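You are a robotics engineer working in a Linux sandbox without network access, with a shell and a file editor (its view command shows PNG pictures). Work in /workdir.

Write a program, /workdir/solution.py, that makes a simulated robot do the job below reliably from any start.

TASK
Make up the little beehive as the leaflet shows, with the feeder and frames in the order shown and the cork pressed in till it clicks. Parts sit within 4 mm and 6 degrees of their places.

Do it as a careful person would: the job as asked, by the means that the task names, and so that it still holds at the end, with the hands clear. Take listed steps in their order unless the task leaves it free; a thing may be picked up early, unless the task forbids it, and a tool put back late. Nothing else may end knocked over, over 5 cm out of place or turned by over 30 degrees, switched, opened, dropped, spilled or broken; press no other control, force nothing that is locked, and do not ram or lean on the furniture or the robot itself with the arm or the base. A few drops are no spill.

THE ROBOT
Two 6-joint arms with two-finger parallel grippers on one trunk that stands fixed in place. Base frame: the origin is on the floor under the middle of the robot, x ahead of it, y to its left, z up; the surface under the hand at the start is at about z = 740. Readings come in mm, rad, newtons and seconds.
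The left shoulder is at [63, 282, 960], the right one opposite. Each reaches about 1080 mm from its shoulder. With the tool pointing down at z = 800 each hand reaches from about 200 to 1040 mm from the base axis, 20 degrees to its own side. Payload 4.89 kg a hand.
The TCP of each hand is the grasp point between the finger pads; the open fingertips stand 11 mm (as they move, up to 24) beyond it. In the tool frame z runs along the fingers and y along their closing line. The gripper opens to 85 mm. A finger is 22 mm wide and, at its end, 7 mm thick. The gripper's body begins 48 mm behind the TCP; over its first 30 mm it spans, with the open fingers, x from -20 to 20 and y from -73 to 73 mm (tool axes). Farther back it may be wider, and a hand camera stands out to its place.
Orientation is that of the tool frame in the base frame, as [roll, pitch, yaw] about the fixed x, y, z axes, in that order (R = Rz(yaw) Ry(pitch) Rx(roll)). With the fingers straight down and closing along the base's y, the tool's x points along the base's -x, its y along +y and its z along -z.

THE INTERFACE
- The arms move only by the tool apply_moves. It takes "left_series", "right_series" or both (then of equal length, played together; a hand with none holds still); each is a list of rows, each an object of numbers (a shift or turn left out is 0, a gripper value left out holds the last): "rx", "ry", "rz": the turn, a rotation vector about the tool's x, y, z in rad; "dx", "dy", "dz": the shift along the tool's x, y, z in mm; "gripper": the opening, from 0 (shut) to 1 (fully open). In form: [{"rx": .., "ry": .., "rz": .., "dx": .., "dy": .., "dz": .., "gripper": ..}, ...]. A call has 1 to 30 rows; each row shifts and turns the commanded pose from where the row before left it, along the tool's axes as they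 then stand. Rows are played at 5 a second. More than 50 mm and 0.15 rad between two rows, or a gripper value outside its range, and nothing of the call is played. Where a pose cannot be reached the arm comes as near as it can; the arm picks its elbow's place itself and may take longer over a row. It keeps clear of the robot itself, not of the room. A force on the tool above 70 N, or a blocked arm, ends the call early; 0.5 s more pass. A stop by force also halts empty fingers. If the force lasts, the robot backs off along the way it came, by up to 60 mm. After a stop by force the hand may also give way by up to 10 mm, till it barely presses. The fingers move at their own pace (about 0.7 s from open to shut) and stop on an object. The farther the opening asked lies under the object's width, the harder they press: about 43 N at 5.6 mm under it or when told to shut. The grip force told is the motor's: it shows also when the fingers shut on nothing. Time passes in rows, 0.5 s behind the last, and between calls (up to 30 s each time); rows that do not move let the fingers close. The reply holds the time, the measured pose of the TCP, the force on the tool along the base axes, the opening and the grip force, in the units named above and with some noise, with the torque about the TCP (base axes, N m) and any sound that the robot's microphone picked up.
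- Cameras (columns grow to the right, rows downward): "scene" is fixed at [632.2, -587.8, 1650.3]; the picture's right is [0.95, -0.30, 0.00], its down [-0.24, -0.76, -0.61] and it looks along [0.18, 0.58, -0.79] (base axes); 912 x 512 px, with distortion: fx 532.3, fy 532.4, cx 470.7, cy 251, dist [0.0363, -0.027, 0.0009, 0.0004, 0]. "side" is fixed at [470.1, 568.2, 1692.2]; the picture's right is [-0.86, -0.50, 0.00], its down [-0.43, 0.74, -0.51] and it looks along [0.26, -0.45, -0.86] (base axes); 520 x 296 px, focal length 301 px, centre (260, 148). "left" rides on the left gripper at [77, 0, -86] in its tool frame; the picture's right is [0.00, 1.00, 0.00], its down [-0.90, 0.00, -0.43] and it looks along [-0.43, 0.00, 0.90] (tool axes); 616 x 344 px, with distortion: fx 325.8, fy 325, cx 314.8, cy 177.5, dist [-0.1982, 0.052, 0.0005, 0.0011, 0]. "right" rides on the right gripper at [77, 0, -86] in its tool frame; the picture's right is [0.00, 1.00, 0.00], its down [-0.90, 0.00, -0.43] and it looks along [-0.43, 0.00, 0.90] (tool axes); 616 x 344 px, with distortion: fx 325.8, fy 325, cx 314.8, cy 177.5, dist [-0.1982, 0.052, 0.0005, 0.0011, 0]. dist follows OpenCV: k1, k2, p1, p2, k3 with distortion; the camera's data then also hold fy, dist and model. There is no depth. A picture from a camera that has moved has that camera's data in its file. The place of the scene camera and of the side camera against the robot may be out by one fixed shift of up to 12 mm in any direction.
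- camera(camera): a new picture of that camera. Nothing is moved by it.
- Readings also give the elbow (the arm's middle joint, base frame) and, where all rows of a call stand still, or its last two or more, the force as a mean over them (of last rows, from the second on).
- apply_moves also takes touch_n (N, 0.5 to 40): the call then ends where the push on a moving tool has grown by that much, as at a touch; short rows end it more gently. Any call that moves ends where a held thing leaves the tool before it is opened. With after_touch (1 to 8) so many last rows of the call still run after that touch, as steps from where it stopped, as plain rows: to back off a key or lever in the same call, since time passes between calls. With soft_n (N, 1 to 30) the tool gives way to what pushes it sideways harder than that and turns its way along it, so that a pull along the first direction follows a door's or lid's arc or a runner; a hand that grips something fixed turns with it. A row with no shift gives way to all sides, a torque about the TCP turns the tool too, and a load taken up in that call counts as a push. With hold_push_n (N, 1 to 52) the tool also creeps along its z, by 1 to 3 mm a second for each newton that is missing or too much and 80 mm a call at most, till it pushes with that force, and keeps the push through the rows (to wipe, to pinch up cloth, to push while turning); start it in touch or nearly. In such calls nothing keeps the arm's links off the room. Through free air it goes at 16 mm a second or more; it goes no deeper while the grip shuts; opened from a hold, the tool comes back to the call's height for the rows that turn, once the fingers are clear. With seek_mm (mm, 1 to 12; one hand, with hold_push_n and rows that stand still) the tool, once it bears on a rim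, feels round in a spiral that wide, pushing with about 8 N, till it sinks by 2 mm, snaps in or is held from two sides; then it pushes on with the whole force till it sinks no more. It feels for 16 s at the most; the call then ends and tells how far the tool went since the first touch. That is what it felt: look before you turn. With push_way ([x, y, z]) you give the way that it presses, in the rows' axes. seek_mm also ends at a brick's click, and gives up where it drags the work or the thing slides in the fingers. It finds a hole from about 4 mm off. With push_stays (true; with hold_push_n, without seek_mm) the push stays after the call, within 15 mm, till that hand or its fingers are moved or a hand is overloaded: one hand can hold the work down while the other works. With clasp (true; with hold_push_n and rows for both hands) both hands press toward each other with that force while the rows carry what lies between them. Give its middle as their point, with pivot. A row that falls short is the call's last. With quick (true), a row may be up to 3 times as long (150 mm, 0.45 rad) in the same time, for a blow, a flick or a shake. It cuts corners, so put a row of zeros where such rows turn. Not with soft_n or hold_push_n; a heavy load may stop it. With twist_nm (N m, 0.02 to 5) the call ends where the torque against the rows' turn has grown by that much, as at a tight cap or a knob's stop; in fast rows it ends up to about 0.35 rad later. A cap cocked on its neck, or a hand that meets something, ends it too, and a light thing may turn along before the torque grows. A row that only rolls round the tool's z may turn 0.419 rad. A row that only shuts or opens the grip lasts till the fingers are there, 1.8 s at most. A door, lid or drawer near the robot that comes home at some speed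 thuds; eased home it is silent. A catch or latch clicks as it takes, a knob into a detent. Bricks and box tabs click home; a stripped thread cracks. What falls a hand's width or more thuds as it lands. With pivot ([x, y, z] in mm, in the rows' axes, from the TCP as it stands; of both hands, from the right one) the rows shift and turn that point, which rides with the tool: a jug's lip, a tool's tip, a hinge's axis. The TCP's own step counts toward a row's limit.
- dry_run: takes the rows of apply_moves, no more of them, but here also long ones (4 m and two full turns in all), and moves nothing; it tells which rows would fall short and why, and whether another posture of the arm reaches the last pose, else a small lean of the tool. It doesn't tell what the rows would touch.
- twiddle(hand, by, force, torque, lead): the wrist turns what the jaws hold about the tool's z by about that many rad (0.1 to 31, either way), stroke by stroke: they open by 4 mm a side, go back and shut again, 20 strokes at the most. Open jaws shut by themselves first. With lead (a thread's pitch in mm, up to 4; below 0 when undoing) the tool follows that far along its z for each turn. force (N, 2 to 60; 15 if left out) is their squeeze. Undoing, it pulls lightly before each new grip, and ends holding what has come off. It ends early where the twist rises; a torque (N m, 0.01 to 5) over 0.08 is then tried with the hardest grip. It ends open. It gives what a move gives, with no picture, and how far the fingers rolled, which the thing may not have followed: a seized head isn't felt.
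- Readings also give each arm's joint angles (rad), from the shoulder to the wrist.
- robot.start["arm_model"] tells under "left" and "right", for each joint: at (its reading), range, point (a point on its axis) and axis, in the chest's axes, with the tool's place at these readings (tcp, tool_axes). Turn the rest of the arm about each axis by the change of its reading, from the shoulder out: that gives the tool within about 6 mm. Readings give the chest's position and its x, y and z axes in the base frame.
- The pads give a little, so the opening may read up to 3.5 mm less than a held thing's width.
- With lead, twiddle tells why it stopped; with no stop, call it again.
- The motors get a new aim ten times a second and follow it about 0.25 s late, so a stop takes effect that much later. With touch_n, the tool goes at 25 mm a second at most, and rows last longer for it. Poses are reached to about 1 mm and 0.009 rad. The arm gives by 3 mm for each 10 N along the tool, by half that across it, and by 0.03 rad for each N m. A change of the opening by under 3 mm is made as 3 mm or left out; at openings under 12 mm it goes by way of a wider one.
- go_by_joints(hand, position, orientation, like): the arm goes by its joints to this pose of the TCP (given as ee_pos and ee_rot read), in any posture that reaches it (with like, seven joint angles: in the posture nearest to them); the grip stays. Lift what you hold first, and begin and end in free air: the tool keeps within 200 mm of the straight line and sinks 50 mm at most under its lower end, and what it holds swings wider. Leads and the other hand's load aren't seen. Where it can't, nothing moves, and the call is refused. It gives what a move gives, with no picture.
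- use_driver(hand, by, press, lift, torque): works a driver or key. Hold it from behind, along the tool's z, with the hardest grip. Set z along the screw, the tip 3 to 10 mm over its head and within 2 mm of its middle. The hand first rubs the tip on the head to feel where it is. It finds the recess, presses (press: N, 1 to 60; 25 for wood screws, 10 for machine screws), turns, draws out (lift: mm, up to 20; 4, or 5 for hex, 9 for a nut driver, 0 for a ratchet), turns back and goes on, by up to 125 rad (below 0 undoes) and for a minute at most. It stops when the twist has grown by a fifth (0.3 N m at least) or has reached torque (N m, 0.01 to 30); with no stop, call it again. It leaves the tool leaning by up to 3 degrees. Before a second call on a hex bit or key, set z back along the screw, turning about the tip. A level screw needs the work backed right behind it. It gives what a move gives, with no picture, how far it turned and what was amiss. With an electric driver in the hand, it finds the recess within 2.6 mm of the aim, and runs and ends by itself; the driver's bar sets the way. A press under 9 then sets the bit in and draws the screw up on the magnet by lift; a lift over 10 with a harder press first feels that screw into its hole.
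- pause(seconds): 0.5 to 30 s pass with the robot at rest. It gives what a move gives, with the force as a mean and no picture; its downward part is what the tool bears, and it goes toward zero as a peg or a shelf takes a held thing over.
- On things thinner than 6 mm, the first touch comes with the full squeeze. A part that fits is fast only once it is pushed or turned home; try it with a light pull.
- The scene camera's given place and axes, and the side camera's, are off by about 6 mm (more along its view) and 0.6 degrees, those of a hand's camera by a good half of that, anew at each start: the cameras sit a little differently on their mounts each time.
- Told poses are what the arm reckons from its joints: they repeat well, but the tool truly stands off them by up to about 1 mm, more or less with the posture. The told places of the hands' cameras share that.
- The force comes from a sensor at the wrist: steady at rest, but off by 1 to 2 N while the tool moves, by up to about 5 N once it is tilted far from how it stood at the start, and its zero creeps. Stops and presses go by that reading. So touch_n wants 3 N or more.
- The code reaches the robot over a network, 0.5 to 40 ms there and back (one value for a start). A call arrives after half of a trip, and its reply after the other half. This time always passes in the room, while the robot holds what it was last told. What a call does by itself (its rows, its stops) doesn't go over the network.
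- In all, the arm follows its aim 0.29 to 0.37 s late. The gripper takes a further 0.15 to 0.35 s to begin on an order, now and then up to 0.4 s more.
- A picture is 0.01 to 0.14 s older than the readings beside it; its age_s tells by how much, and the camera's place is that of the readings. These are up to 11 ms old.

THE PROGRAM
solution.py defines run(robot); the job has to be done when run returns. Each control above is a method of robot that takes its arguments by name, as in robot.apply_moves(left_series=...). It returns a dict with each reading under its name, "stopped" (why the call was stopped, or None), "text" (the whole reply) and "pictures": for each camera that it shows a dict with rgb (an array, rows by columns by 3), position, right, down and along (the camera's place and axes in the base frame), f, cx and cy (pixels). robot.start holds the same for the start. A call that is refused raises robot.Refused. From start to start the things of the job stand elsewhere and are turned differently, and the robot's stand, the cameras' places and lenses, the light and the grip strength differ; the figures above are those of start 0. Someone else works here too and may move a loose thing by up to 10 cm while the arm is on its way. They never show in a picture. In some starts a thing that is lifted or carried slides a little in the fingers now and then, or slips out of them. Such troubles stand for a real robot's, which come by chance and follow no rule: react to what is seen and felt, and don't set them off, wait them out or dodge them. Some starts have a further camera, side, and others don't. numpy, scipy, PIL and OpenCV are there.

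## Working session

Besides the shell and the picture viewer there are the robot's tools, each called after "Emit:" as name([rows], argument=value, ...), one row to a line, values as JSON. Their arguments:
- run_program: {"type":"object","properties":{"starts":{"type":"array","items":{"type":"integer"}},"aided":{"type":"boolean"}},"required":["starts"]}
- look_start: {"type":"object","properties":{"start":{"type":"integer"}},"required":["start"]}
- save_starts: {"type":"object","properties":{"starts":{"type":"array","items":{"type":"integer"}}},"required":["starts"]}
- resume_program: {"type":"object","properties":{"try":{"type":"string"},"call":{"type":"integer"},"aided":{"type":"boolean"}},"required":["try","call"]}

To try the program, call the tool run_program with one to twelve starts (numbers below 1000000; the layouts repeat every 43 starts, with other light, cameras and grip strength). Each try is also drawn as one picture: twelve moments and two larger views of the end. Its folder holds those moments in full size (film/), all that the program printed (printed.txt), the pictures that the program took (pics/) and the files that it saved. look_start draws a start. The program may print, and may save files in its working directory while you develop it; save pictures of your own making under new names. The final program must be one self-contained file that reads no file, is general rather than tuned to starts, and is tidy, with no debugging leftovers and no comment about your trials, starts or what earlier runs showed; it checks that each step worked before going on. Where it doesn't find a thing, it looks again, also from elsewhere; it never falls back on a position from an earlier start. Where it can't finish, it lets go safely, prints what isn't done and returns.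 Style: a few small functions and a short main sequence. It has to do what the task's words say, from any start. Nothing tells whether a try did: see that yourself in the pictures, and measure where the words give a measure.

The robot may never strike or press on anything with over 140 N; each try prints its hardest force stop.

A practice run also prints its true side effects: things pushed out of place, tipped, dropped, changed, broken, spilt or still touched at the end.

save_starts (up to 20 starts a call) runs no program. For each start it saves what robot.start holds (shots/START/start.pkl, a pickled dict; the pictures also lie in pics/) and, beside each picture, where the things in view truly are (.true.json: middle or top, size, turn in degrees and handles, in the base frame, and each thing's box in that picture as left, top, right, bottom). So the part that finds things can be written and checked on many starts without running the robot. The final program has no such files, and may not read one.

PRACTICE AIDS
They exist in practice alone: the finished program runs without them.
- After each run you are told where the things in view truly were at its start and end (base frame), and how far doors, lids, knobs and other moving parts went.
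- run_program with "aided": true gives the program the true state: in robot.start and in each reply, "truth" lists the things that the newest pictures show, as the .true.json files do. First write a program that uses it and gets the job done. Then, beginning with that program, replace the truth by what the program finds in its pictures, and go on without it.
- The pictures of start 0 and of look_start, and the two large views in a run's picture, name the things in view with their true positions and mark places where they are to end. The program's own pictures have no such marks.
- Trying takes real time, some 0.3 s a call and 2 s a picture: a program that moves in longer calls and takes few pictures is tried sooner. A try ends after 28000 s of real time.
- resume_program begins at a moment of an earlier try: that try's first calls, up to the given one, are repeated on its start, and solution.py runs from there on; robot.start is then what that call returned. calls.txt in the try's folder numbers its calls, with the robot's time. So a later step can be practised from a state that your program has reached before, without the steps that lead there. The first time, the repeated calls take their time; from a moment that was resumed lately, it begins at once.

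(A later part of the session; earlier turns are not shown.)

```bash
cd /workdir; for s in 4 6 7 2; do echo "== $s"; grep -E "STUCK|VERIFY|END|press|HEARD|moved [0-9][0-9]" runs/013_start$s/log.txt | cut -c1-150; done
```

```text
== 4
[62 152s 219r] VERIFY entrance bar True 0.86 [ 1.  -0.3  0.   0.  -0.  -0.1] err[ 0.4 -0.2 -1. ] y0.3 t0.0/0
[95 221s 330r] VERIFY body True 0.76 [-1.2  0.5 -0.   0.  -0.  -0.3] err[-1.3 -0.9 -0.5] y0.1 t0.0/0
[123 280s 432r] VERIFY feeder True 0.82 [-0.7  0.2  0.  -0.   0.   0.4] err[-0.3  0.3 -0.2] y0.5 t0.0/0
[138 312s 487r] STUCK something was in the way score 0.73 in ['do_step', 'advance', 'seat', 'creep']
[193 417s 657r] VERIFY brood frame False 0.7 [-0.9  7.1  1.7 -0.3 -1.9 -0.1] err[0.1 7.5 1.6] y0.1 t1.9/0
[275 726s 2266r] STUCK something was in the way score 0.54 in ['do_step', 'advance', 'set_aside', 'creep']
[311 828s 2533r] STUCK something was in the way score 0.7 in ['do_step', 'advance', 'set_aside', 'creep']
[313 834s 2546r]   stop left row 16 : the held thing left the tool; the commanded pose is now the measured one HEARD thud [744.5, 120.0, 954.5] [-0.1,
[313 834s 2546r] STUCK the arm was stopped on its way score 0.7 in ['recover', 'set_aside', 'carry', 'travel']
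    def _stuck(s, m): Exception.__init__(s, m); log("STUCK", m, "score", round(_S.get("score", 0), 2), "in", [f.name for f in traceback.extract_stack(
[313 834s 2546r] END
== 6
[47 118s 178r]  refind hive [16] 0.77 moved 38.1 err[-38.1   1.    0. ] y-0.3 t0.0/0
[47 118s 178r] STUCK the hive moved score 0.77 in ['run', 'do_step', 'advance', 'seat']
[102 223s 337r] VERIFY entrance bar True 0.82 [ 1.2 -0.1  0.   0.   0.  -0.1] err[ 0.3  0.2 -1. ] y0.4 t0.0/0
[135 290s 464r] VERIFY body True 0.77 [-0.2  0.5  0.  -0.  -0.  -0.2] err[-1.  -0.6 -0.5] y-0.4 t0.0/0
[169 350s 569r] VERIFY feeder True 0.82 [ 1.2  0.9  0.  -0.   0.   0.2] err[-1.  -0.6 -0.1] y-0.3 t0.0/0
[196 403s 659r] VERIFY brood frame True 0.72 [ 0.8 -0.6 -0.   0.  -0.   0.3] err[-0.4 -1.5 -0.1] y-0.1 t0.0/0
[211 434s 708r] STUCK something was in the way score 0.69 in ['do_step', 'advance', 'seat', 'creep']
[266 543s 860r] VERIFY brood frame True 0.75 [ 0.1 -0.7 -0.   0.   0.   0.1] err[-0.3 -1.1 -0.1] y-0.3 t0.0/0
[293 596s 942r] VERIFY honey frame True 0.84 [ 0.4  0.7 -0.   0.   0.   0.2] err[ 0.1 -0.4 -0. ] y-0.3 t0.0/0
[328 663s 1050r] VERIFY honey frame True 0.79 [-0.7  0.4  0.   0.   0.   0.2] err[ 0.1 -0.2 -0.1] y-0.2 t0.0/0
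[361 728s 1136r] VERIFY crown board True 0.87 [ 0.1 -1.8 -0.  -0.  -0.  -0.1] err[-0.3  0.3 -0.4] y0.4 t0.0/0
[407 804s 1268r] STUCK something was in the way score 0.74 in ['seat', 'touch_down', 'settle', 'creep']
[411 819s 1303r] STUCK something was in the way score 0.68 in ['do_step', 'advance', 'seat', 'creep']
    def _stuck(s, m): Exception.__init__(s, m); log("STUCK", m, "score", round(_S.get("score", 0), 2), "in", [f.name for f in traceback.extract_stack(
[411 819s 1303r] END
== 7
[47 121s 172r]   stop right row 8 : the held thing left the tool; the commanded pose is now the measured one HEARD thud [690.8, -200.8, 908.4] [0.3, -
[47 121s 172r] STUCK the arm was stopped on its way score 0.75 in ['advance', 'seat', 'carry', 'travel']
[92 205s 297r] VERIFY entrance bar True 0.84 [ 1.5  0.2 -0.   0.   0.   0.2] err[ 0.5  1.  -1. ] y0.4 t0.0/0
[106 235s 339r]   stop left row 6 : the held thing left the tool; the commanded pose is now the measured one HEARD thud [544.6, 180.2, 981.0] [0.1, -0
[106 235s 339r] STUCK the arm was stopped on its way score 0.7 in ['advance', 'seat', 'carry', 'travel']
[127 270s 392r] STUCK not found: body score 0.05 in ['run', 'run', 'do_step', 'survey']
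[145 304s 448r] STUCK not found: body score 0 in ['run', 'run', 'do_step', 'survey']
    def _stuck(s, m): Exception.__init__(s, m); log("STUCK", m, "score", round(_S.get("score", 0), 2), "in", [f.name for f in traceback.extract_stack(
[145 304s 448r] END
== 2
[47 117s 165r] STUCK the arm was stopped on its way score 0.72 in ['advance', 'seat', 'carry', 'travel']
[94 203s 292r] VERIFY entrance bar True 0.78 [-1.   0.3  0.  -0.  -0.  -0.2] err[-1.9 -0.4 -1. ] y0.2 t0.0/0
[127 271s 406r] VERIFY body True 0.77 [-1.3  0.2  0.  -0.   0.   0.1] err[-1.  -0.3 -0.4] y0.3 t0.0/0
[154 323s 500r] VERIFY feeder True 0.72 [-0.3  0.3 -0.  -0.  -0.   0.1] err[-0.3 -0.1 -0.1] y-0.6 t0.0/0
[169 352s 543r] STUCK something was in the way score 0.69 in ['do_step', 'advance', 'seat', 'creep']
[261 491s 797r] STUCK the brood frame did not go in score 0.61 in ['run', 'do_step', 'advance', 'seat']
[318 603s 958r] VERIFY brood frame True 0.74 [ 0.3 -0.6  0.   0.   0.   0. ] err[-0.3 -0.3  0.1] y0.3 t0.1/0
[346 662s 1046r] VERIFY brood frame True 0.71 [ 0.  -0.   0.   0.   0.   0.2] err[-0.1  0.3  0.1] y0.5 t0.1/0
[374 721s 1127r] VERIFY honey frame True 0.76 [-0.1  0.1 -0.  -0.  -0.   0. ] err[ 0.2 -0.5  0.1] y0.2 t0.1/0
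[401 773s 1204r] VERIFY honey frame True 0.73 [ 0.3 -0.1  0.  -0.  -0.   0. ] err[-0.1  0.3  0.1] y0.3 t0.2/0
[434 838s 1299r] VERIFY crown board True 0.73 [-0.4  0.2 -0.   0.  -0.   0.1] err[-0.8 -0.3 -0.1] y-0.4 t0.2/0
[446 863s 1331r] STUCK there was no way to set the cork down score 0.35 in ['do_step', 'advance', 'seat', 'carry']
    def _stuck(s, m): Exception.__init__(s, m); log("STUCK", m, "score", round(_S.get("score", 0), 2), "in", [f.name for f in traceback.extract_stack(
[446 863s 1331r] END
```

```bash
cd /workdir; grep -v " spot " runs/013_start7/log.txt | sed -n '3,42p' | cut -c1-200; grep -B3 -A3 "stopped on its way" runs/013_start2/log.txt | cut -c1-260;  grep "spot entrance" runs/013_start[27]/log.txt
```

```text
[34 97s 142r] PICK entrance bar right final cost 2.0 lean 0 hold [-40.    0.   26.9   0.  180.    0. ] rise 24
[37 103s 149r]  refind entrance bar [12] 0.89 moved 1.0 err[-0.3  0.7  0. ] y0.3 t0.0/0
[39 109s 155r]  refind entrance bar [13] 0.87 moved 0.6 err[-0.3  1.3  0. ] y0.3 t0.0/0
[46 119s 168r]  load [14] 0.75 d [ 1.2  0.3 -0.   0.  -0.  -0.1] err[-1.  -0.5 -0.1] y0.4 t0.1/0 w 14.1
[47 121s 172r]   stop right row 8 : the held thing left the tool; the commanded pose is now the measured one HEARD thud [690.8, -200.8, 908.4] [0.3, -0.5, -0.3] 0.0
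[47 121s 172r] STUCK the arm was stopped on its way score 0.75 in ['advance', 'seat', 'carry', 'travel']
[50 129s 182r] SURVEY
[67 154s 217r] surveyed [('hive', 'err[-0.8 -0.2 -0. ] y0.2 t0.0/0'), ('holder', 'err[-0.4 -0.1  0.5] y0.0 t0.0/0')] [array([-1.6, -0.8, -3.6, -0.3,  0.4,  0.2]), array([-1.5, -0. , -3.5,  0. , -0.4, 
[67 154s 218r] PICK entrance bar right final cost 2.8 lean 8 hold [ -36.6    0.    28.2   -0.  -172.    -0. ] rise 24
[70 162s 228r]  refind entrance bar [23] 0.9 moved 0.6 err[-0.5 -0.4  0. ] y-0.1 t0.0/0
[72 168s 237r]  refind entrance bar [24] 0.85 moved 0.3 err[-0.2 -0.3  0. ] y-0.1 t0.0/0
[79 177s 251r]  load [25] 0.74 d [-0.3  0.6 -0.  -0.  -0.   0.2] err[-0.3 -0.4  0.7] y-0.4 t0.0/0 w 14.1
[81 180s 257r]  load [26] 0.75 d [ 1.  -0.4  0.   0.   0.  -0.1] err[-0.7 -0.6  0.3] y-0.2 t0.0/0 w 14.1
[81 180s 257r]  refind hive [26] 0.75 moved 0.6 err[-1.   0.3 -0. ] y0.2 t0.0/0
[83 185s 265r]  load [27] 0.76 d [-0.6 -0.1 -0.  -0.   0.   0.2] err[0.4 0.2 0.6] y-0.4 t0.1/0 w 14.1
[83 185s 265r]  refind hive [27] 0.65 moved 0.3 err[-0.8  0.3 -0.1] y0.2 t0.0/0
[85 189s 273r]   stop right row 12 : touch  [680.1, -195.0, 792.4] [-0.8, -0.8, 0.4] 14.1
[85 189s 273r]  down [0.1 0.8 1.1 0.1 0.  0.3]
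[86 189s 274r]  load [28] 0.79 d [ 0.9 -0.1  0.   0.   0.   0.1] err[ 0.  -1.3  0.1] y-0.6 t0.1/0 w 14.1
[86 189s 275r]  refind hive [28] 0.68 moved 0.2 err[-0.9  0.4 -0. ] y0.3 t0.0/0
[92 205s 297r]  refind hive [29, 30] 0.78 moved 0.1 err[-1.   0.4 -0. ] y0.2 t0.0/0
[92 205s 297r] VERIFY entrance bar True 0.84 [ 1.5  0.2 -0.   0.   0.   0.2] err[ 0.5  1.  -1. ] y0.4 t0.0/0
[92 205s 297r] ADDED entrance bar [  1.5 -75.3  23.    0.    0.    0.2]
[93 210s 305r] PICK body left final cost 0.4 lean 0 hold [ -0.   75.  107.4   0.  180.    0. ] rise 24
[96 216s 313r]  refind body [31] 0.73 moved 0.9 err[ 0.8 -0.4  0.5] y0.3 t0.0/0
[98 223s 321r]  refind body [32] 0.66 moved 0.9 err[ 1.6 -0.2  0.5] y0.3 t0.0/0
[105 233s 336r]  load [33] 0.7 d [ 0.5 -1.1  0.  -0.1 -0.  -0.2] err[ 1.4 -0.5  0.3] y0.5 t0.1/0 w 14.1
[106 235s 339r]   stop left row 6 : the held thing left the tool; the commanded pose is now the measured one HEARD thud [544.6, 180.2, 981.0] [0.1, -0.3, -0.6] 0.0
[106 235s 339r] STUCK the arm was stopped on its way score 0.7 in ['advance', 'seat', 'carry', 'travel']
[109 243s 350r] SURVEY
[127 270s 392r] STUCK not found: body score 0.05 in ['run', 'run', 'do_step', 'survey']
[128 278s 403r] SURVEY
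[145 304s 448r] STUCK not found: body score 0 in ['run', 'run', 'do_step', 'survey']
[145 304s 448r] Traceback (most recent call last):
  File "solution.py", line 1451, in run
    try: _run(_Robot(robot))
         ~~~~^^^^^^^^^^^^^^^
  File "solution.py", line 1383, in run
    do_step(bench, left[0])
    ~~~~~~~^^^^^^^^^^^^^^^^
[39 107s 152r]  refind entrance bar [13] 0.86 moved 1.1 err[ 0.  -0.7 -0. ] y-0.4 t0.0/0
[46 116s 164r]  load [14] 0.72 d [ 0.4  1.5 -0.  -0.  -0.   0.4] err[-0.  -0.9  0.1] y0.2 t0.1/0 w 14.0
[47 117s 165r]   stop right row 3 : the held thing left the tool; the commanded pose is now the measured one  [801.4, -109.9, 875.3] [0.5, 0.1, -0.2] 0.0
[47 117s 165r] STUCK the arm was stopped on its way score 0.72 in ['advance', 'seat', 'carry', 'travel']
[50 126s 173r] SURVEY
[67 151s 207r]  spot entrance bar 0.82 err[-1.  -0.5 -0. ] y0.4 t0.0/0
[67 151s 207r] surveyed [('hive', 'err[-0.3 -1.1  0. ] y0.4 t0.0/0'), ('holder', 'err[-0.4 -0.3  0.5] y0.2 t0.0/0')] [array([ 0.9, -0.8, -1.8,  0.2, -0.1, -0.1]), array([ 3.2, -4.7, -6.7,  0.2,  0. ,  0.3])]
runs/013_start2/log.txt:[22 38s 71r]  spot entrance bar 0.83 err[-0.3  0.1 -0. ] y-0.4 t0.0/0
runs/013_start2/log.txt:[67 151s 207r]  spot entrance bar 0.82 err[-1.  -0.5 -0. ] y0.4 t0.0/0
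runs/013_start7/log.txt:[22 40s 78r]  spot entrance bar 0.86 err[0.7 1.4 0. ] y0.4 t0.0/0
runs/013_start7/log.txt:[67 154s 217r]  spot entrance bar 0.86 err[-0.1 -0.9  0. ] y-0.1 t0.0/0
```

View /workdir/runs/013_start7/film.png

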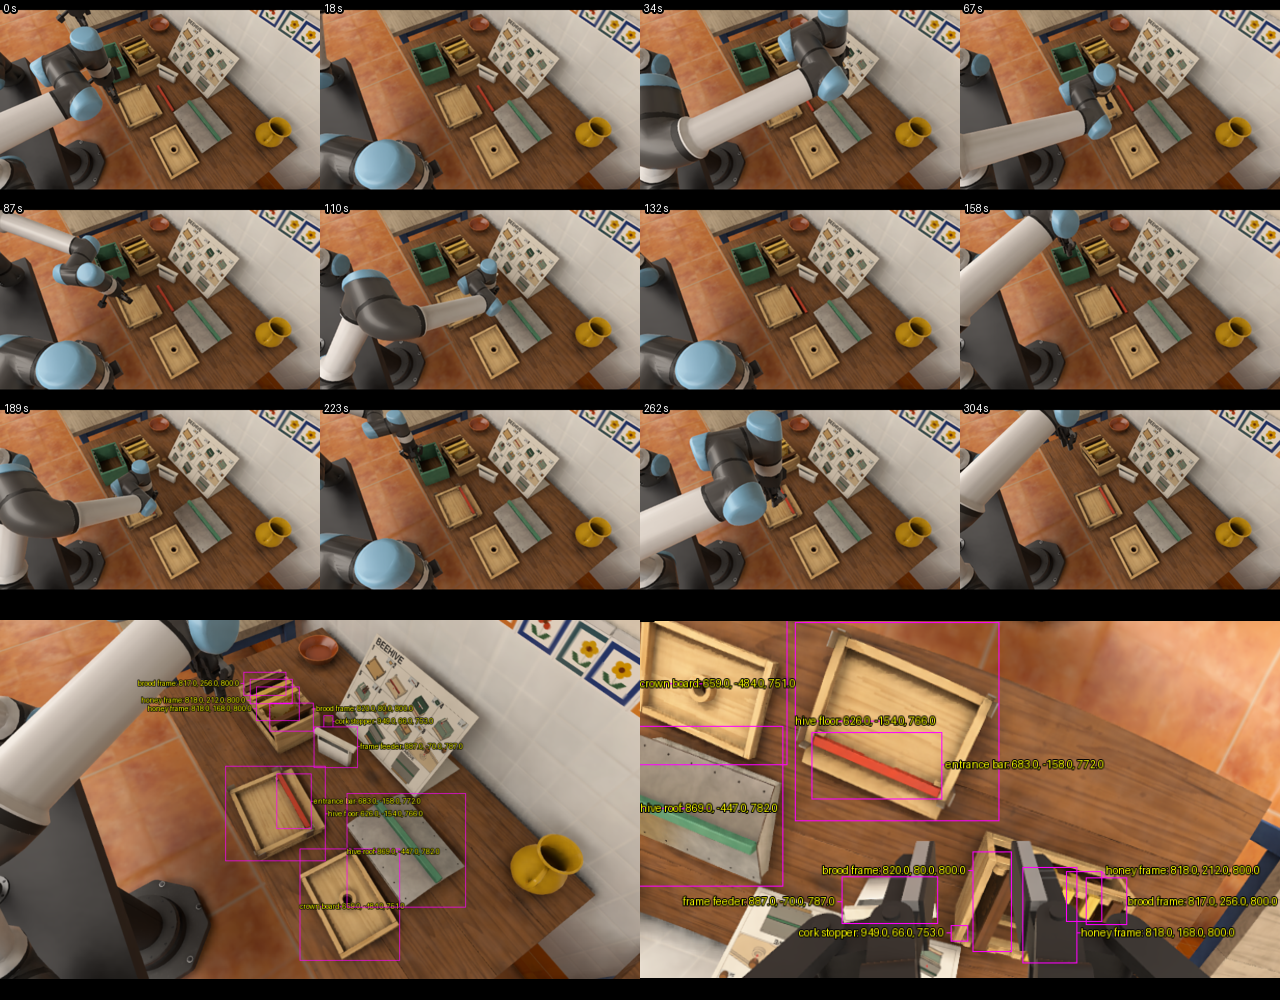

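```bash
cd /workdir; for s in 4 6 2; do echo == $s; grep -v " spot " runs/013_start$s/log.txt | grep -m1 -B5 "in the way" | cut -c1-150; done; echo; grep -v " spot " runs/013_start6/log.txt | sed -n '/PICK cork/,/Traceback/p' | cut -c1-150;  grep -v " spot " runs/013_start2/log.txt | sed -n '/PICK cork/,/Traceback/p' | cut -c1-150
```

```text
== 4
[128 291s 446r]  refind brood frame [40] 0.62 moved 0.3 err[-0.4 -0.6  0.5] y-0.2 t0.0/0
[135 304s 470r]  load [41] 0.48 d [ 4.4  0.6  0.   0.  -0.   0.1] err[-4.6 -1.8 -0.6] y-0.3 t0.1/0 w 20.1
[137 309s 480r]  load [42] 0.61 d [11.  -0.6  0.   0.   0.   0. ] err[-2.3 14.5 -0.3] y0.1 t0.2/0 w 20.1
[137 309s 480r]  refind hive [42] 0.73 moved 0.3 err[ 0.3 -0.8  0.1] y0.4 t0.0/0
[138 312s 487r]   stop left row 7 : touch  [712.9, -53.0, 991.1] [-0.4, 1.0, 0.1] 20.1
[138 312s 487r] STUCK something was in the way score 0.73 in ['do_step', 'advance', 'seat', 'creep']
== 6
[201 412s 674r]  refind brood frame [64] 0.68 moved 1.2 err[-1.1 -1.2  0.5] y-0.1 t0.0/0
[208 425s 692r]  load [65] 0.49 d [ 3.9 -0.8  0.   0.   0.   0.1] err[-5.  -1.4  0.3] y-0.2 t0.1/0 w 20.0
[210 431s 701r]  load [66] 0.58 d [ 6.3 -0.5 -0.  -0.  -0.  -0.1] err[-0.2 11.8  0.3] y-0.4 t0.3/0 w 20.0
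[210 431s 702r]  refind hive [66] 0.69 moved 0.5 err[-0.8 -1.6  0.1] y-0.2 t0.0/0
[211 434s 708r]   stop left row 6 : touch  [699.4, -6.1, 990.9] [0.8, 0.8, 0.1] 20.0
[211 434s 708r] STUCK something was in the way score 0.69 in ['do_step', 'advance', 'seat', 'creep']
== 2
[159 332s 512r]  refind brood frame [51] 0.6 moved 0.0 err[0.4 0.1 0.5] y0.1 t0.0/0
[166 345s 529r]  load [52] 0.48 d [ 5.5  0.4  0.  -0.   0.   0.1] err[-5.4  0.8 -0.4] y0.1 t0.0/0 w 20.0
[168 350s 537r]  load [53] 0.61 d [ 7.6 -0.3  0.  -0.   0.  -0.3] err[-1.4 11.9  2.3] y-0.2 t0.2/2 w 20.0
[168 350s 537r]  refind hive [53] 0.69 moved 0.5 err[ 1.2 -0.6  0.1] y0.4 t0.1/0
[169 352s 543r]   stop left row 6 : touch  [647.9, -104.0, 994.0] [-0.6, -0.1, -0.6] 20.0
[169 352s 543r] STUCK something was in the way score 0.69 in ['do_step', 'advance', 'seat', 'creep']

[361 728s 1138r] PICK cork right final cost 1.1 lean 0 hold [  -0.    -0.    37.9 -127.3  127.3    0. ] rise 24
[364 735s 1144r]  refind cork [113] 0.69 moved 0.8 err[-0.5 -0.6  0.3] y16.8 t0.0/0
[366 742s 1151r]  refind cork [114] 0.58 moved 0.3 err[-0.1 -0.5  0.3] y19.1 t0.0/0
[373 752s 1164r]  load [115] 0.26 d [ 0. -0.  0.  0.  0. -0.] err[-0.  -0.4  0.1] y19.1 t0.0/0 w 32.0
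[376 762s 1182r]  load [116] 0.49 d [ 11.1   0.4  -2.9   1.  -25.9   0.9] err[-0.6  2.3  4.6] y18.4 t25.7/0 w 32.0
[376 762s 1182r]  refind hive [116] 0.75 moved 0.5 err[ 0.1 -0.1  0.1] y-0.3 t0.0/0
[378 766s 1188r]  load [117] 0.46 d [  1.3   0.    2.5   2.4 -16.8  -1.1] err[-1.4 -3.7  1.8] y18.5 t17.3/26 w 32.0
[378 766s 1189r]  refind hive [117] 0.78 moved 0.2 err[0.  0.1 0.1] y-0.4 t0.0/0
[382 772s 1199r]   stop right row 5 : touch  [661.3, -19.4, 947.7] [1.1, 0.2, -3.5] 32.0
[382 772s 1199r]  down [-0.5  0.3 11.9  0.1 -0.1  0.2]
[383 772s 1200r]  load [118] 0.39 d [ 0.2 -0.3 -0.  -0.   0.   0.3] err[-1.5 -4.1  0.5] y15.4 t0.3/43 w 32.0
[383 772s 1200r]  refind hive [118] 0.76 moved 0.3 err[-0.2  0.3  0.1] y-0.3 t0.1/0
[385 775s 1205r]  load [119] 0.41 d [ 0.  -0.1 -0.   0.  -0.   0. ] err[-1.9 -4.1  0.7] y15.4 t0.4/43 w 32.0
[385 775s 1206r]  refind hive [119] 0.76 moved 0.1 err[-0.2  0.4  0.1] y-0.4 t0.1/0
[389 780s 1216r]   stop right row 5 : touch  [659.7, -18.9, 947.3] [1.1, 0.0, -3.5] 32.0
[389 780s 1216r]  down [ 0.3 -0.1 11.8 -0.1 -0.3 -0. ]
[390 780s 1217r]  load [120] 0.38 d [ 0.2  0.6  0.   0.  -0.   0.2] err[-1.7 -3.5  0.2] y15.2 t0.5/43 w 32.0
[390 780s 1217r]  refind hive [120] 0.78 moved 0.3 err[0.  0.6 0.1] y-0.3 t0.0/0
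[392 783s 1222r]  load [121] 0.38 d [ 0.3 -0.3 -0.   0.  -0.   0.1] err[-2.  -4.1  0.4] y15.1 t0.2/43 w 32.0
[392 783s 1223r]  refind hive [121] 0.75 moved 0.1 err[-0.1  0.6  0.1] y-0.4 t0.0/0
[396 789s 1232r]   stop right row 5 : touch  [661.2, -19.0, 947.9] [0.6, 0.4, -3.6] 32.0
[396 789s 1232r]  down [ 0.5 -0.1 12.7  0.1  0.2  0.2]
[397 789s 1233r]  load [122] 0.38 d [-0.3 -0.1 -0.   0.  -0.  -0.1] err[-1.5 -3.6  0.8] y15.7 t0.2/43 w 32.0
[397 789s 1233r]  refind hive [122] 0.78 moved 0.2 err[-0.2  0.4  0.1] y-0.4 t0.0/0
[399 791s 1238r]  load [123] 0.35 d [-0.   0.3 -0.  -0.  -0.   0. ] err[-2.  -3.5  0.7] y15.2 t0.3/43 w 32.0
[399 791s 1239r]  refind hive [123] 0.75 moved 0.3 err[0.1 0.6 0.1] y-0.4 t0.0/0
[403 797s 1248r]   stop right row 5 : touch  [659.1, -19.1, 947.8] [0.8, 0.9, -3.7] 32.0
[403 797s 1248r]  down [-0.7  0.3 12.4  0.1  0.3  0.3]
[404 797s 1248r]  load [124] 0.42 d [ 10.8   0.7  -9.3   0.4 -20.4  -0.7] err[-1.6 -8.9 11.7] y15.3 t20.5/43 w 32.0
[404 797s 1249r]  refind hive [124] 0.77 moved 0.2 err[-0.1  0.6  0.1] y-0.4 t0.0/0
[406 800s 1256r]  load [125] 0.36 d [  4.2  -0.5   2.6  -0.9 -30.   -1.4] err[ -2.7 -10.8   5.5] y9.4 t29.4/64 w 32.0
[406 800s 1257r]  refind hive [125] 0.74 moved 1.1 err[-0.1  1.7  0.1] y-0.3 t0.0/0
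[407 804s 1268r]   stop right row 14 : touch  [659.5, -15.3, 944.3] [0.7, 0.5, -3.6] 32.0
[407 804s 1268r] STUCK something was in the way score 0.74 in ['seat', 'touch_down', 'settle', 'creep']
[407 804s 1268r]  down [-1.2  5.6 23.9 27.9 22.   2.2]
[408 804s 1269r]  load [126] 0.27 d [ 0.  0.  0.  0.  0. -0.] err[ -2.4 -10.9   4.8] y9.2 t35.5/66 w 32.0
[408 804s 1269r]  refind hive [126] 0.68 moved 0.9 err[0.8 1.5 0. ] y-0.3 t0.0/0
[411 819s 1303r]   stop right row 4 : touch  [659.5, -15.2, 948.5] [0.0, 2.9, -3.9] 32.0
[411 819s 1303r] STUCK something was in the way score 0.68 in ['do_step', 'advance', 'seat', 'creep']
[411 819s 1303r] Traceback (most recent call last):
[434 838s 1301r] PICK cork right final cost 1.1 lean 0 hold [   0.    -0.    37.9 -173.9   46.6    0. ] rise 24
[437 846s 1311r]  refind cork [133] 0.55 moved 1.5 err[ 0.8 -1.6  0.3] y23.7 t0.0/0
[439 853s 1318r]  refind cork [134] 0.52 moved 0.3 err[ 1.  -1.5  0.3] y23.8 t0.0/0
[446 863s 1331r]  load [135] 0.35 d [ 12.    0.7   0.9   2.2 -27.9   0.1] err[ 1.6 -1.5  2.2] y27.2 t28.0/0 w 31.7
[446 863s 1331r] STUCK there was no way to set the cork down score 0.35 in ['do_step', 'advance', 'seat', 'carry']
[446 863s 1331r] Traceback (most recent call last):
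```

```bash
cd /workdir && wc -l src/* && cat src/a_geo.py src/b_parts.py src/c_steps.py
```

```text
  187 src/a_geo.py
   45 src/b_parts.py
   38 src/c_steps.py
   88 src/d_arm.py
  152 src/e_see.py
  168 src/f_fit.py
  253 src/g_plan.py
   89 src/h_hand.py
  142 src/i_bench.py
  225 src/j_job.py
   68 src/z_debug.py
 1455 total
"""Builds the little beehive of the leaflet, part by part, guided by the two hand cameras.

Every part is a small solid model. It is found by matching that model's edges and colours in
the pictures, taken by a grasp that is checked for reach and room, looked at in the hand, set
down by touch and then checked in its place. Lengths are in mm, angles in degrees, and poses
are 4 x 4 matrices in the base frame.
"""
from contextlib import suppress
from copy import copy
from functools import cached_property, lru_cache
from itertools import islice, product
from typing import NamedTuple

import cv2
import numpy as np
from numpy.linalg import inv, norm
from scipy.spatial import ConvexHull
from scipy.spatial.transform import Rotation

TABLE = 740.0
UP = np.array([0.0, 0.0, 1.0])


# ---------------------------------------------------------------- poses and solids

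def pose(p=(0, 0, 0), rx=0, ry=0, rz=0):
    T = np.eye(4)
    T[:3, :3] = Rotation.from_euler("xyz", [rx, ry, rz], degrees=True).as_matrix()
    T[:3, 3] = p
    return T


def twist(x):
    """The pose of a shift and a rotation vector (rad)."""
    T = np.eye(4)
    T[:3, :3] = cv2.Rodrigues(np.array(x[3:], float))[0]
    T[:3, 3] = x[:3]
    return T


def untwist(T):
    return np.r_[T[:3, 3], Rotation.from_matrix(T[:3, :3]).as_rotvec()]


def apply(T, points):
    return np.asarray(points, float) @ T[:3, :3].T + T[:3, 3]


def shifted(T, step):
    return twist(np.r_[step, 0, 0, 0]) @ T


def unit(v):
    return v / (norm(v, axis=-1, keepdims=True) + 1e-12)


def angle(a, b):
    return np.degrees(np.arccos(np.clip(a @ b, -1, 1)))


def heading(v):
    return np.degrees(np.arctan2(v[1], v[0]))


def swing(a, b):
    """The least turn that takes the direction a to b."""
    return twist(np.r_[0, 0, 0, unit(np.cross(a, b)) * np.radians(angle(a, b))])


def span(s):
    return (-s, s) if np.isscalar(s) else s


def box(x, y, z):
    return np.array(list(product(span(x), span(y), span(z))), float)


def disc(radius, z, sides=24):
    turns = np.linspace(0, 2 * np.pi, sides, endpoint=False)
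    return np.array([(radius * np.cos(a), radius * np.sin(a), h) for a in turns for h in z])


def ring(inner, outer, z):
    rims = [disc(radius, z).reshape(24, 2, 3) for radius in (inner, outer)]
    return [np.vstack([*rims[0][[k - 2, k]], *rims[1][[k - 2, k - 1, k]]]) for k in range(0, 24, 2)]


def along_x(x, outline):
    return np.array([(end, y, z) for end in span(x) for y, z in outline], float)


def along_y(y, outline):
    return along_x(y, outline)[:, [1, 0, 2]]


def mirror(axis, *solids):
    return [*solids, *(s * np.where(np.arange(3) == axis, -1, 1) for s in solids)]


def hull_edges(corners, hull):
    """Points along a convex solid's edges, each with its direction and its two face normals."""
    for i, neighbours in enumerate(hull.neighbors):
        for j in neighbours[neighbours > i]:
            n, m = hull.equations[[i, j], :3]
            if n @ m < 0.999:
                a, b = corners[np.intersect1d(hull.simplices[i], hull.simplices[j])]
                count = int(norm(b - a) / 4) + 1
                for t in (np.arange(count) + 0.5) / count:
                    yield a + (b - a) * t, unit(b - a), n, m


def hull_skin(corners, hull):
    """Points spread over a convex solid's faces, each with its normal."""
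    for (a, b, c), plane in zip(corners[hull.simplices], hull.equations):
        for k in range(int(norm(np.cross(b - a, c - a)) / 130) + 1):
            s, t = (0.33 + 0.7549 * k) % 1, (0.33 + 0.5698 * k) % 1
            s, t = (s, t) if s + t < 1 else (1 - s, 1 - t)
            yield a + s * (b - a) + t * (c - a), plane[:3]


class Shape:
    """A union of convex solids, given as lists of corner arrays under their colours."""

    def __init__(self, **solids):
        self.solids = solids
        planes, edges, skin, colours = [], [], [], []
        for colour, group in solids.items():
            for corners in group:
                hull = ConvexHull(corners)
                planes.append(np.unique(hull.equations.round(4), axis=0))
                edges += hull_edges(corners, hull)
                skin += hull_skin(corners, hull)
                colours += [colour] * (len(skin) - len(colours))
        self.first = np.cumsum([0] + [len(p) for p in planes[:-1]])
        self.planes = np.vstack(planes)
        edges, skin = np.array(edges), np.array(skin)
        p, _, n, m = edges.transpose(1, 0, 2)
        outer = np.ones(len(edges), bool)
        for a, b in ((n, m), (m, n)):
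            past = unit(b - a * np.sum(a * b, 1, keepdims=True))
            outer &= (self.distance(p + 0.4 * a) > 0.2) & (self.distance(p + 0.4 * past - 0.1 * a) > 0)
        bare = self.distance(skin[:, 0] + 0.4 * skin[:, 1]) > 0.2
        self.edges, self.skin, self.colours = edges[outer], skin[bare], np.array(colours)[bare]
        every = [corners for group in solids.values() for corners in group]
        self.points = np.vstack([self.edges[:, 0], self.skin[::3, 0], *(corners.mean(0) for corners in every)])
        self.corners = np.vstack(every)
        self.low, self.high = self.corners.min(0), self.corners.max(0)
        self.middle = (self.low + self.high) / 2
        self.radius = norm(self.corners - self.middle, axis=1).max()

    def shade_below(self, height):
        """Leaves out the colours under this height, which lie in shadow."""
        lit = self.skin[:, 0, 2] > height
        self.skin, self.colours = self.skin[lit], self.colours[lit]

    def distance(self, points):
        """How far at least each point lies outside the shape; negative inside."""
        heights = self.planes[:, :3] @ points.T + self.planes[:, 3:]
        return np.maximum.reduceat(heights, self.first).min(0)

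    def nearest(self, points, most):
        """The least distance of the points, if it is under the given one."""
        points = points[(np.maximum(self.low - points, points - self.high) < max(most, 0)).all(1)]
        return self.distance(points).min(initial=most)

    def hides(self, eye, points):
        """Which of the points the shape hides from the eye."""
        rates = self.planes[:, :3] @ (points - eye).T
        hits = -(self.planes[:, :3] @ eye + self.planes[:, 3])[:, None] / np.where(rates == 0, 1e-9, rates)
        enter = np.maximum.reduceat(np.where(rates < 0, hits, 0), self.first)
        leave = np.minimum.reduceat(np.where(rates >= 0, hits, 9), self.first)
        mm = 1 / norm(points - eye, axis=1)
        return ((enter < leave - 0.3 * mm) & (enter < 1 - mm)).any(0)

    def seen_edges(self, eye):
        p, _, n, m = self.edges.transpose(1, 0, 2)
        a, b = np.sum(n * (eye - p), 1) > 0, np.sum(m * (eye - p), 1) > 0
        edges = self.edges[(a != b) | (a & b & (np.sum(n * m, 1) < 0.8))]
        return edges[~self.hides(eye, edges[:, 0])]

    def seen_skin(self, eye, up):
        """The points of the upper faces that the eye sees, and their colours."""
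        points, normals = self.skin.transpose(1, 0, 2)
        facing = np.flatnonzero((np.sum(normals * unit(eye - points), 1) > 0.3) & (normals @ up > 0.5))
        facing = facing[::len(facing) // 300 + 1]
        seen = facing[~self.hides(eye, points[facing])]
        return points[seen], self.colours[seen]


# ---------------------------------------------------------------- the parts
# The hive's x runs along its long side and its entrance faces -y. A frame's origin is the
# middle of its top; that of every other part is the middle of its underside.

def guide(d, foot):
    """The outlines of a flared corner guide that stands d from the floor's middle."""
    return ([(d, foot), (d + 2, foot), (d + 2, 42), (d, 42)],
            [(d, 42), (d + 2, 42), (d + 5.8, 52), (d + 4, 52)])


def teeth(pitch, y, foot, half, top):
    outline = [(-half, foot), (half, foot), (half, foot + 4.5), (half - 3, top), (3 - half, top), (-half, foot + 4.5)]
    return mirror(1, *(along_y(y, outline) + (pitch * k, 0, 0) for k in np.arange(-2.5, 3)))


def frame(colour):
    return Shape(**{colour: [box(10, 74, (-10, 0))], "comb": [box(9, 60, (-96, -10))]})


FLOOR = Shape(
    pine=[box(117, (-122, 82), (13, 23)), box(103, (68, 82), (23, 39)),
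          *mirror(0, box((103, 117), 82, (23, 39)), box((91, 103), (-67, -60), (23, 34)),
                  box((101, 117), (-122, 82), (0, 13)))],
    steel=mirror(0, *mirror(1, *(along_y((60, 82), o) for o in guide(118, 15)),
                            *(along_x((104, 118), o) for o in guide(83, 23)))))
BAR = Shape(red=[box(102, 7, (6, 15.5)), *mirror(0, box((25, 102), 7, (0, 6)))])
BODY = Shape(
    green=[*mirror(0, box((103, 117), 82, (0, 115))),
           *mirror(1, box(103, (68, 82), (0, 102)), box(103, (75, 82), (102, 115)))],
    steel=teeth(38, (68, 75), 102, 7.5, 111))
FEEDER = Shape(white=[box(10, 74, (-10, 0)), box(11, 57.5, (-94.5, -26)), *mirror(1, box(10, (53, 57.5), (-26, -10)))])
BROOD, HONEY = frame("brown"), frame("yellow")
FRAMES = FEEDER, BROOD, HONEY
CROWN = Shape(pine=[box(117, 82, (0, 6)), *ring(12.6, 22, (6, 23)), *mirror(0, box((105, 117), 82, (6, 20))),
                    *mirror(1, box(105, (70, 82), (6, 20)))])
CORK = Shape(cork=[disc(12, (0, 12)), disc(16, (12, 26.5))])
ROOF = Shape(
    grey=[*mirror(0, along_x((122, 128), [(-93.5, 0), (93.5, 0), (93.5, 34.5), (0, 64), (-93.5, 34.5)])),
          *mirror(1, box(122, (87.5, 93.5), (0, 34.5)), along_x(134, [(0, 64), (0, 68), (100, 36.5), (100, 32.5)]))],
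    green=[box(134, 9, (64, 83))])
HOLDER = Shape(pine=[*mirror(0, box((116, 128), 82, (0, 98))), *mirror(1, box(116, (66, 82), (80, 98))),
                     *teeth(44, (65, 76), 98, 10.2, 106.5)])
LEAFLET = Shape(white=[along_x(210, [(0, 0), (188, 264), (193, 260), (193, 0)])])


# ---------------------------------------------------------------- the leaflet's steps

class Step(NamedTuple):
    """A part and its place on an earlier part. From the entry height on, it fits closely."""
    name: str
    shape: Shape
    base: Shape
    place: tuple
    entry: float

    @property
    def wide(self):
        """Whether the part hides the hive from the hand that holds it."""
        return self.shape in (BODY, CROWN, ROOF)

    def goals(self, hive):
        return [hive.pose @ hive.seats[self.base] @ pose(self.place, rz=turn)
                for turn in range(0, 360, 30 if self.shape is CORK else 180)]

    def nearest(self, hive, part):
        return min(self.goals(hive), key=lambda goal: norm(goal - part.pose))

    def miss(self, hive, part):
        return misfit(self.shape, part.pose, self.nearest(hive, part))


STEPS = [Step("entrance bar", BAR, FLOOR, (0, -75.5, 23), 16),
         Step("body", BODY, FLOOR, (0, 0, 39), 13),
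         Step("feeder", FEEDER, BODY, (-76, 0, 112.3), 13),
         Step("brood frame", BROOD, BODY, (0, 0, 112.3), 13),
         Step("brood frame", BROOD, BODY, (38, 0, 112.3), 13),
         Step("honey frame", HONEY, BODY, (-38, 0, 112.3), 13),
         Step("honey frame", HONEY, BODY, (76, 0, 112.3), 13),
         Step("crown board", CROWN, BODY, (0, 0, 115), 4),
         Step("cork", CORK, CROWN, (0, 0, 11), 12),
         Step("roof", ROOF, BODY, (0, 0, 107), 46)]
```

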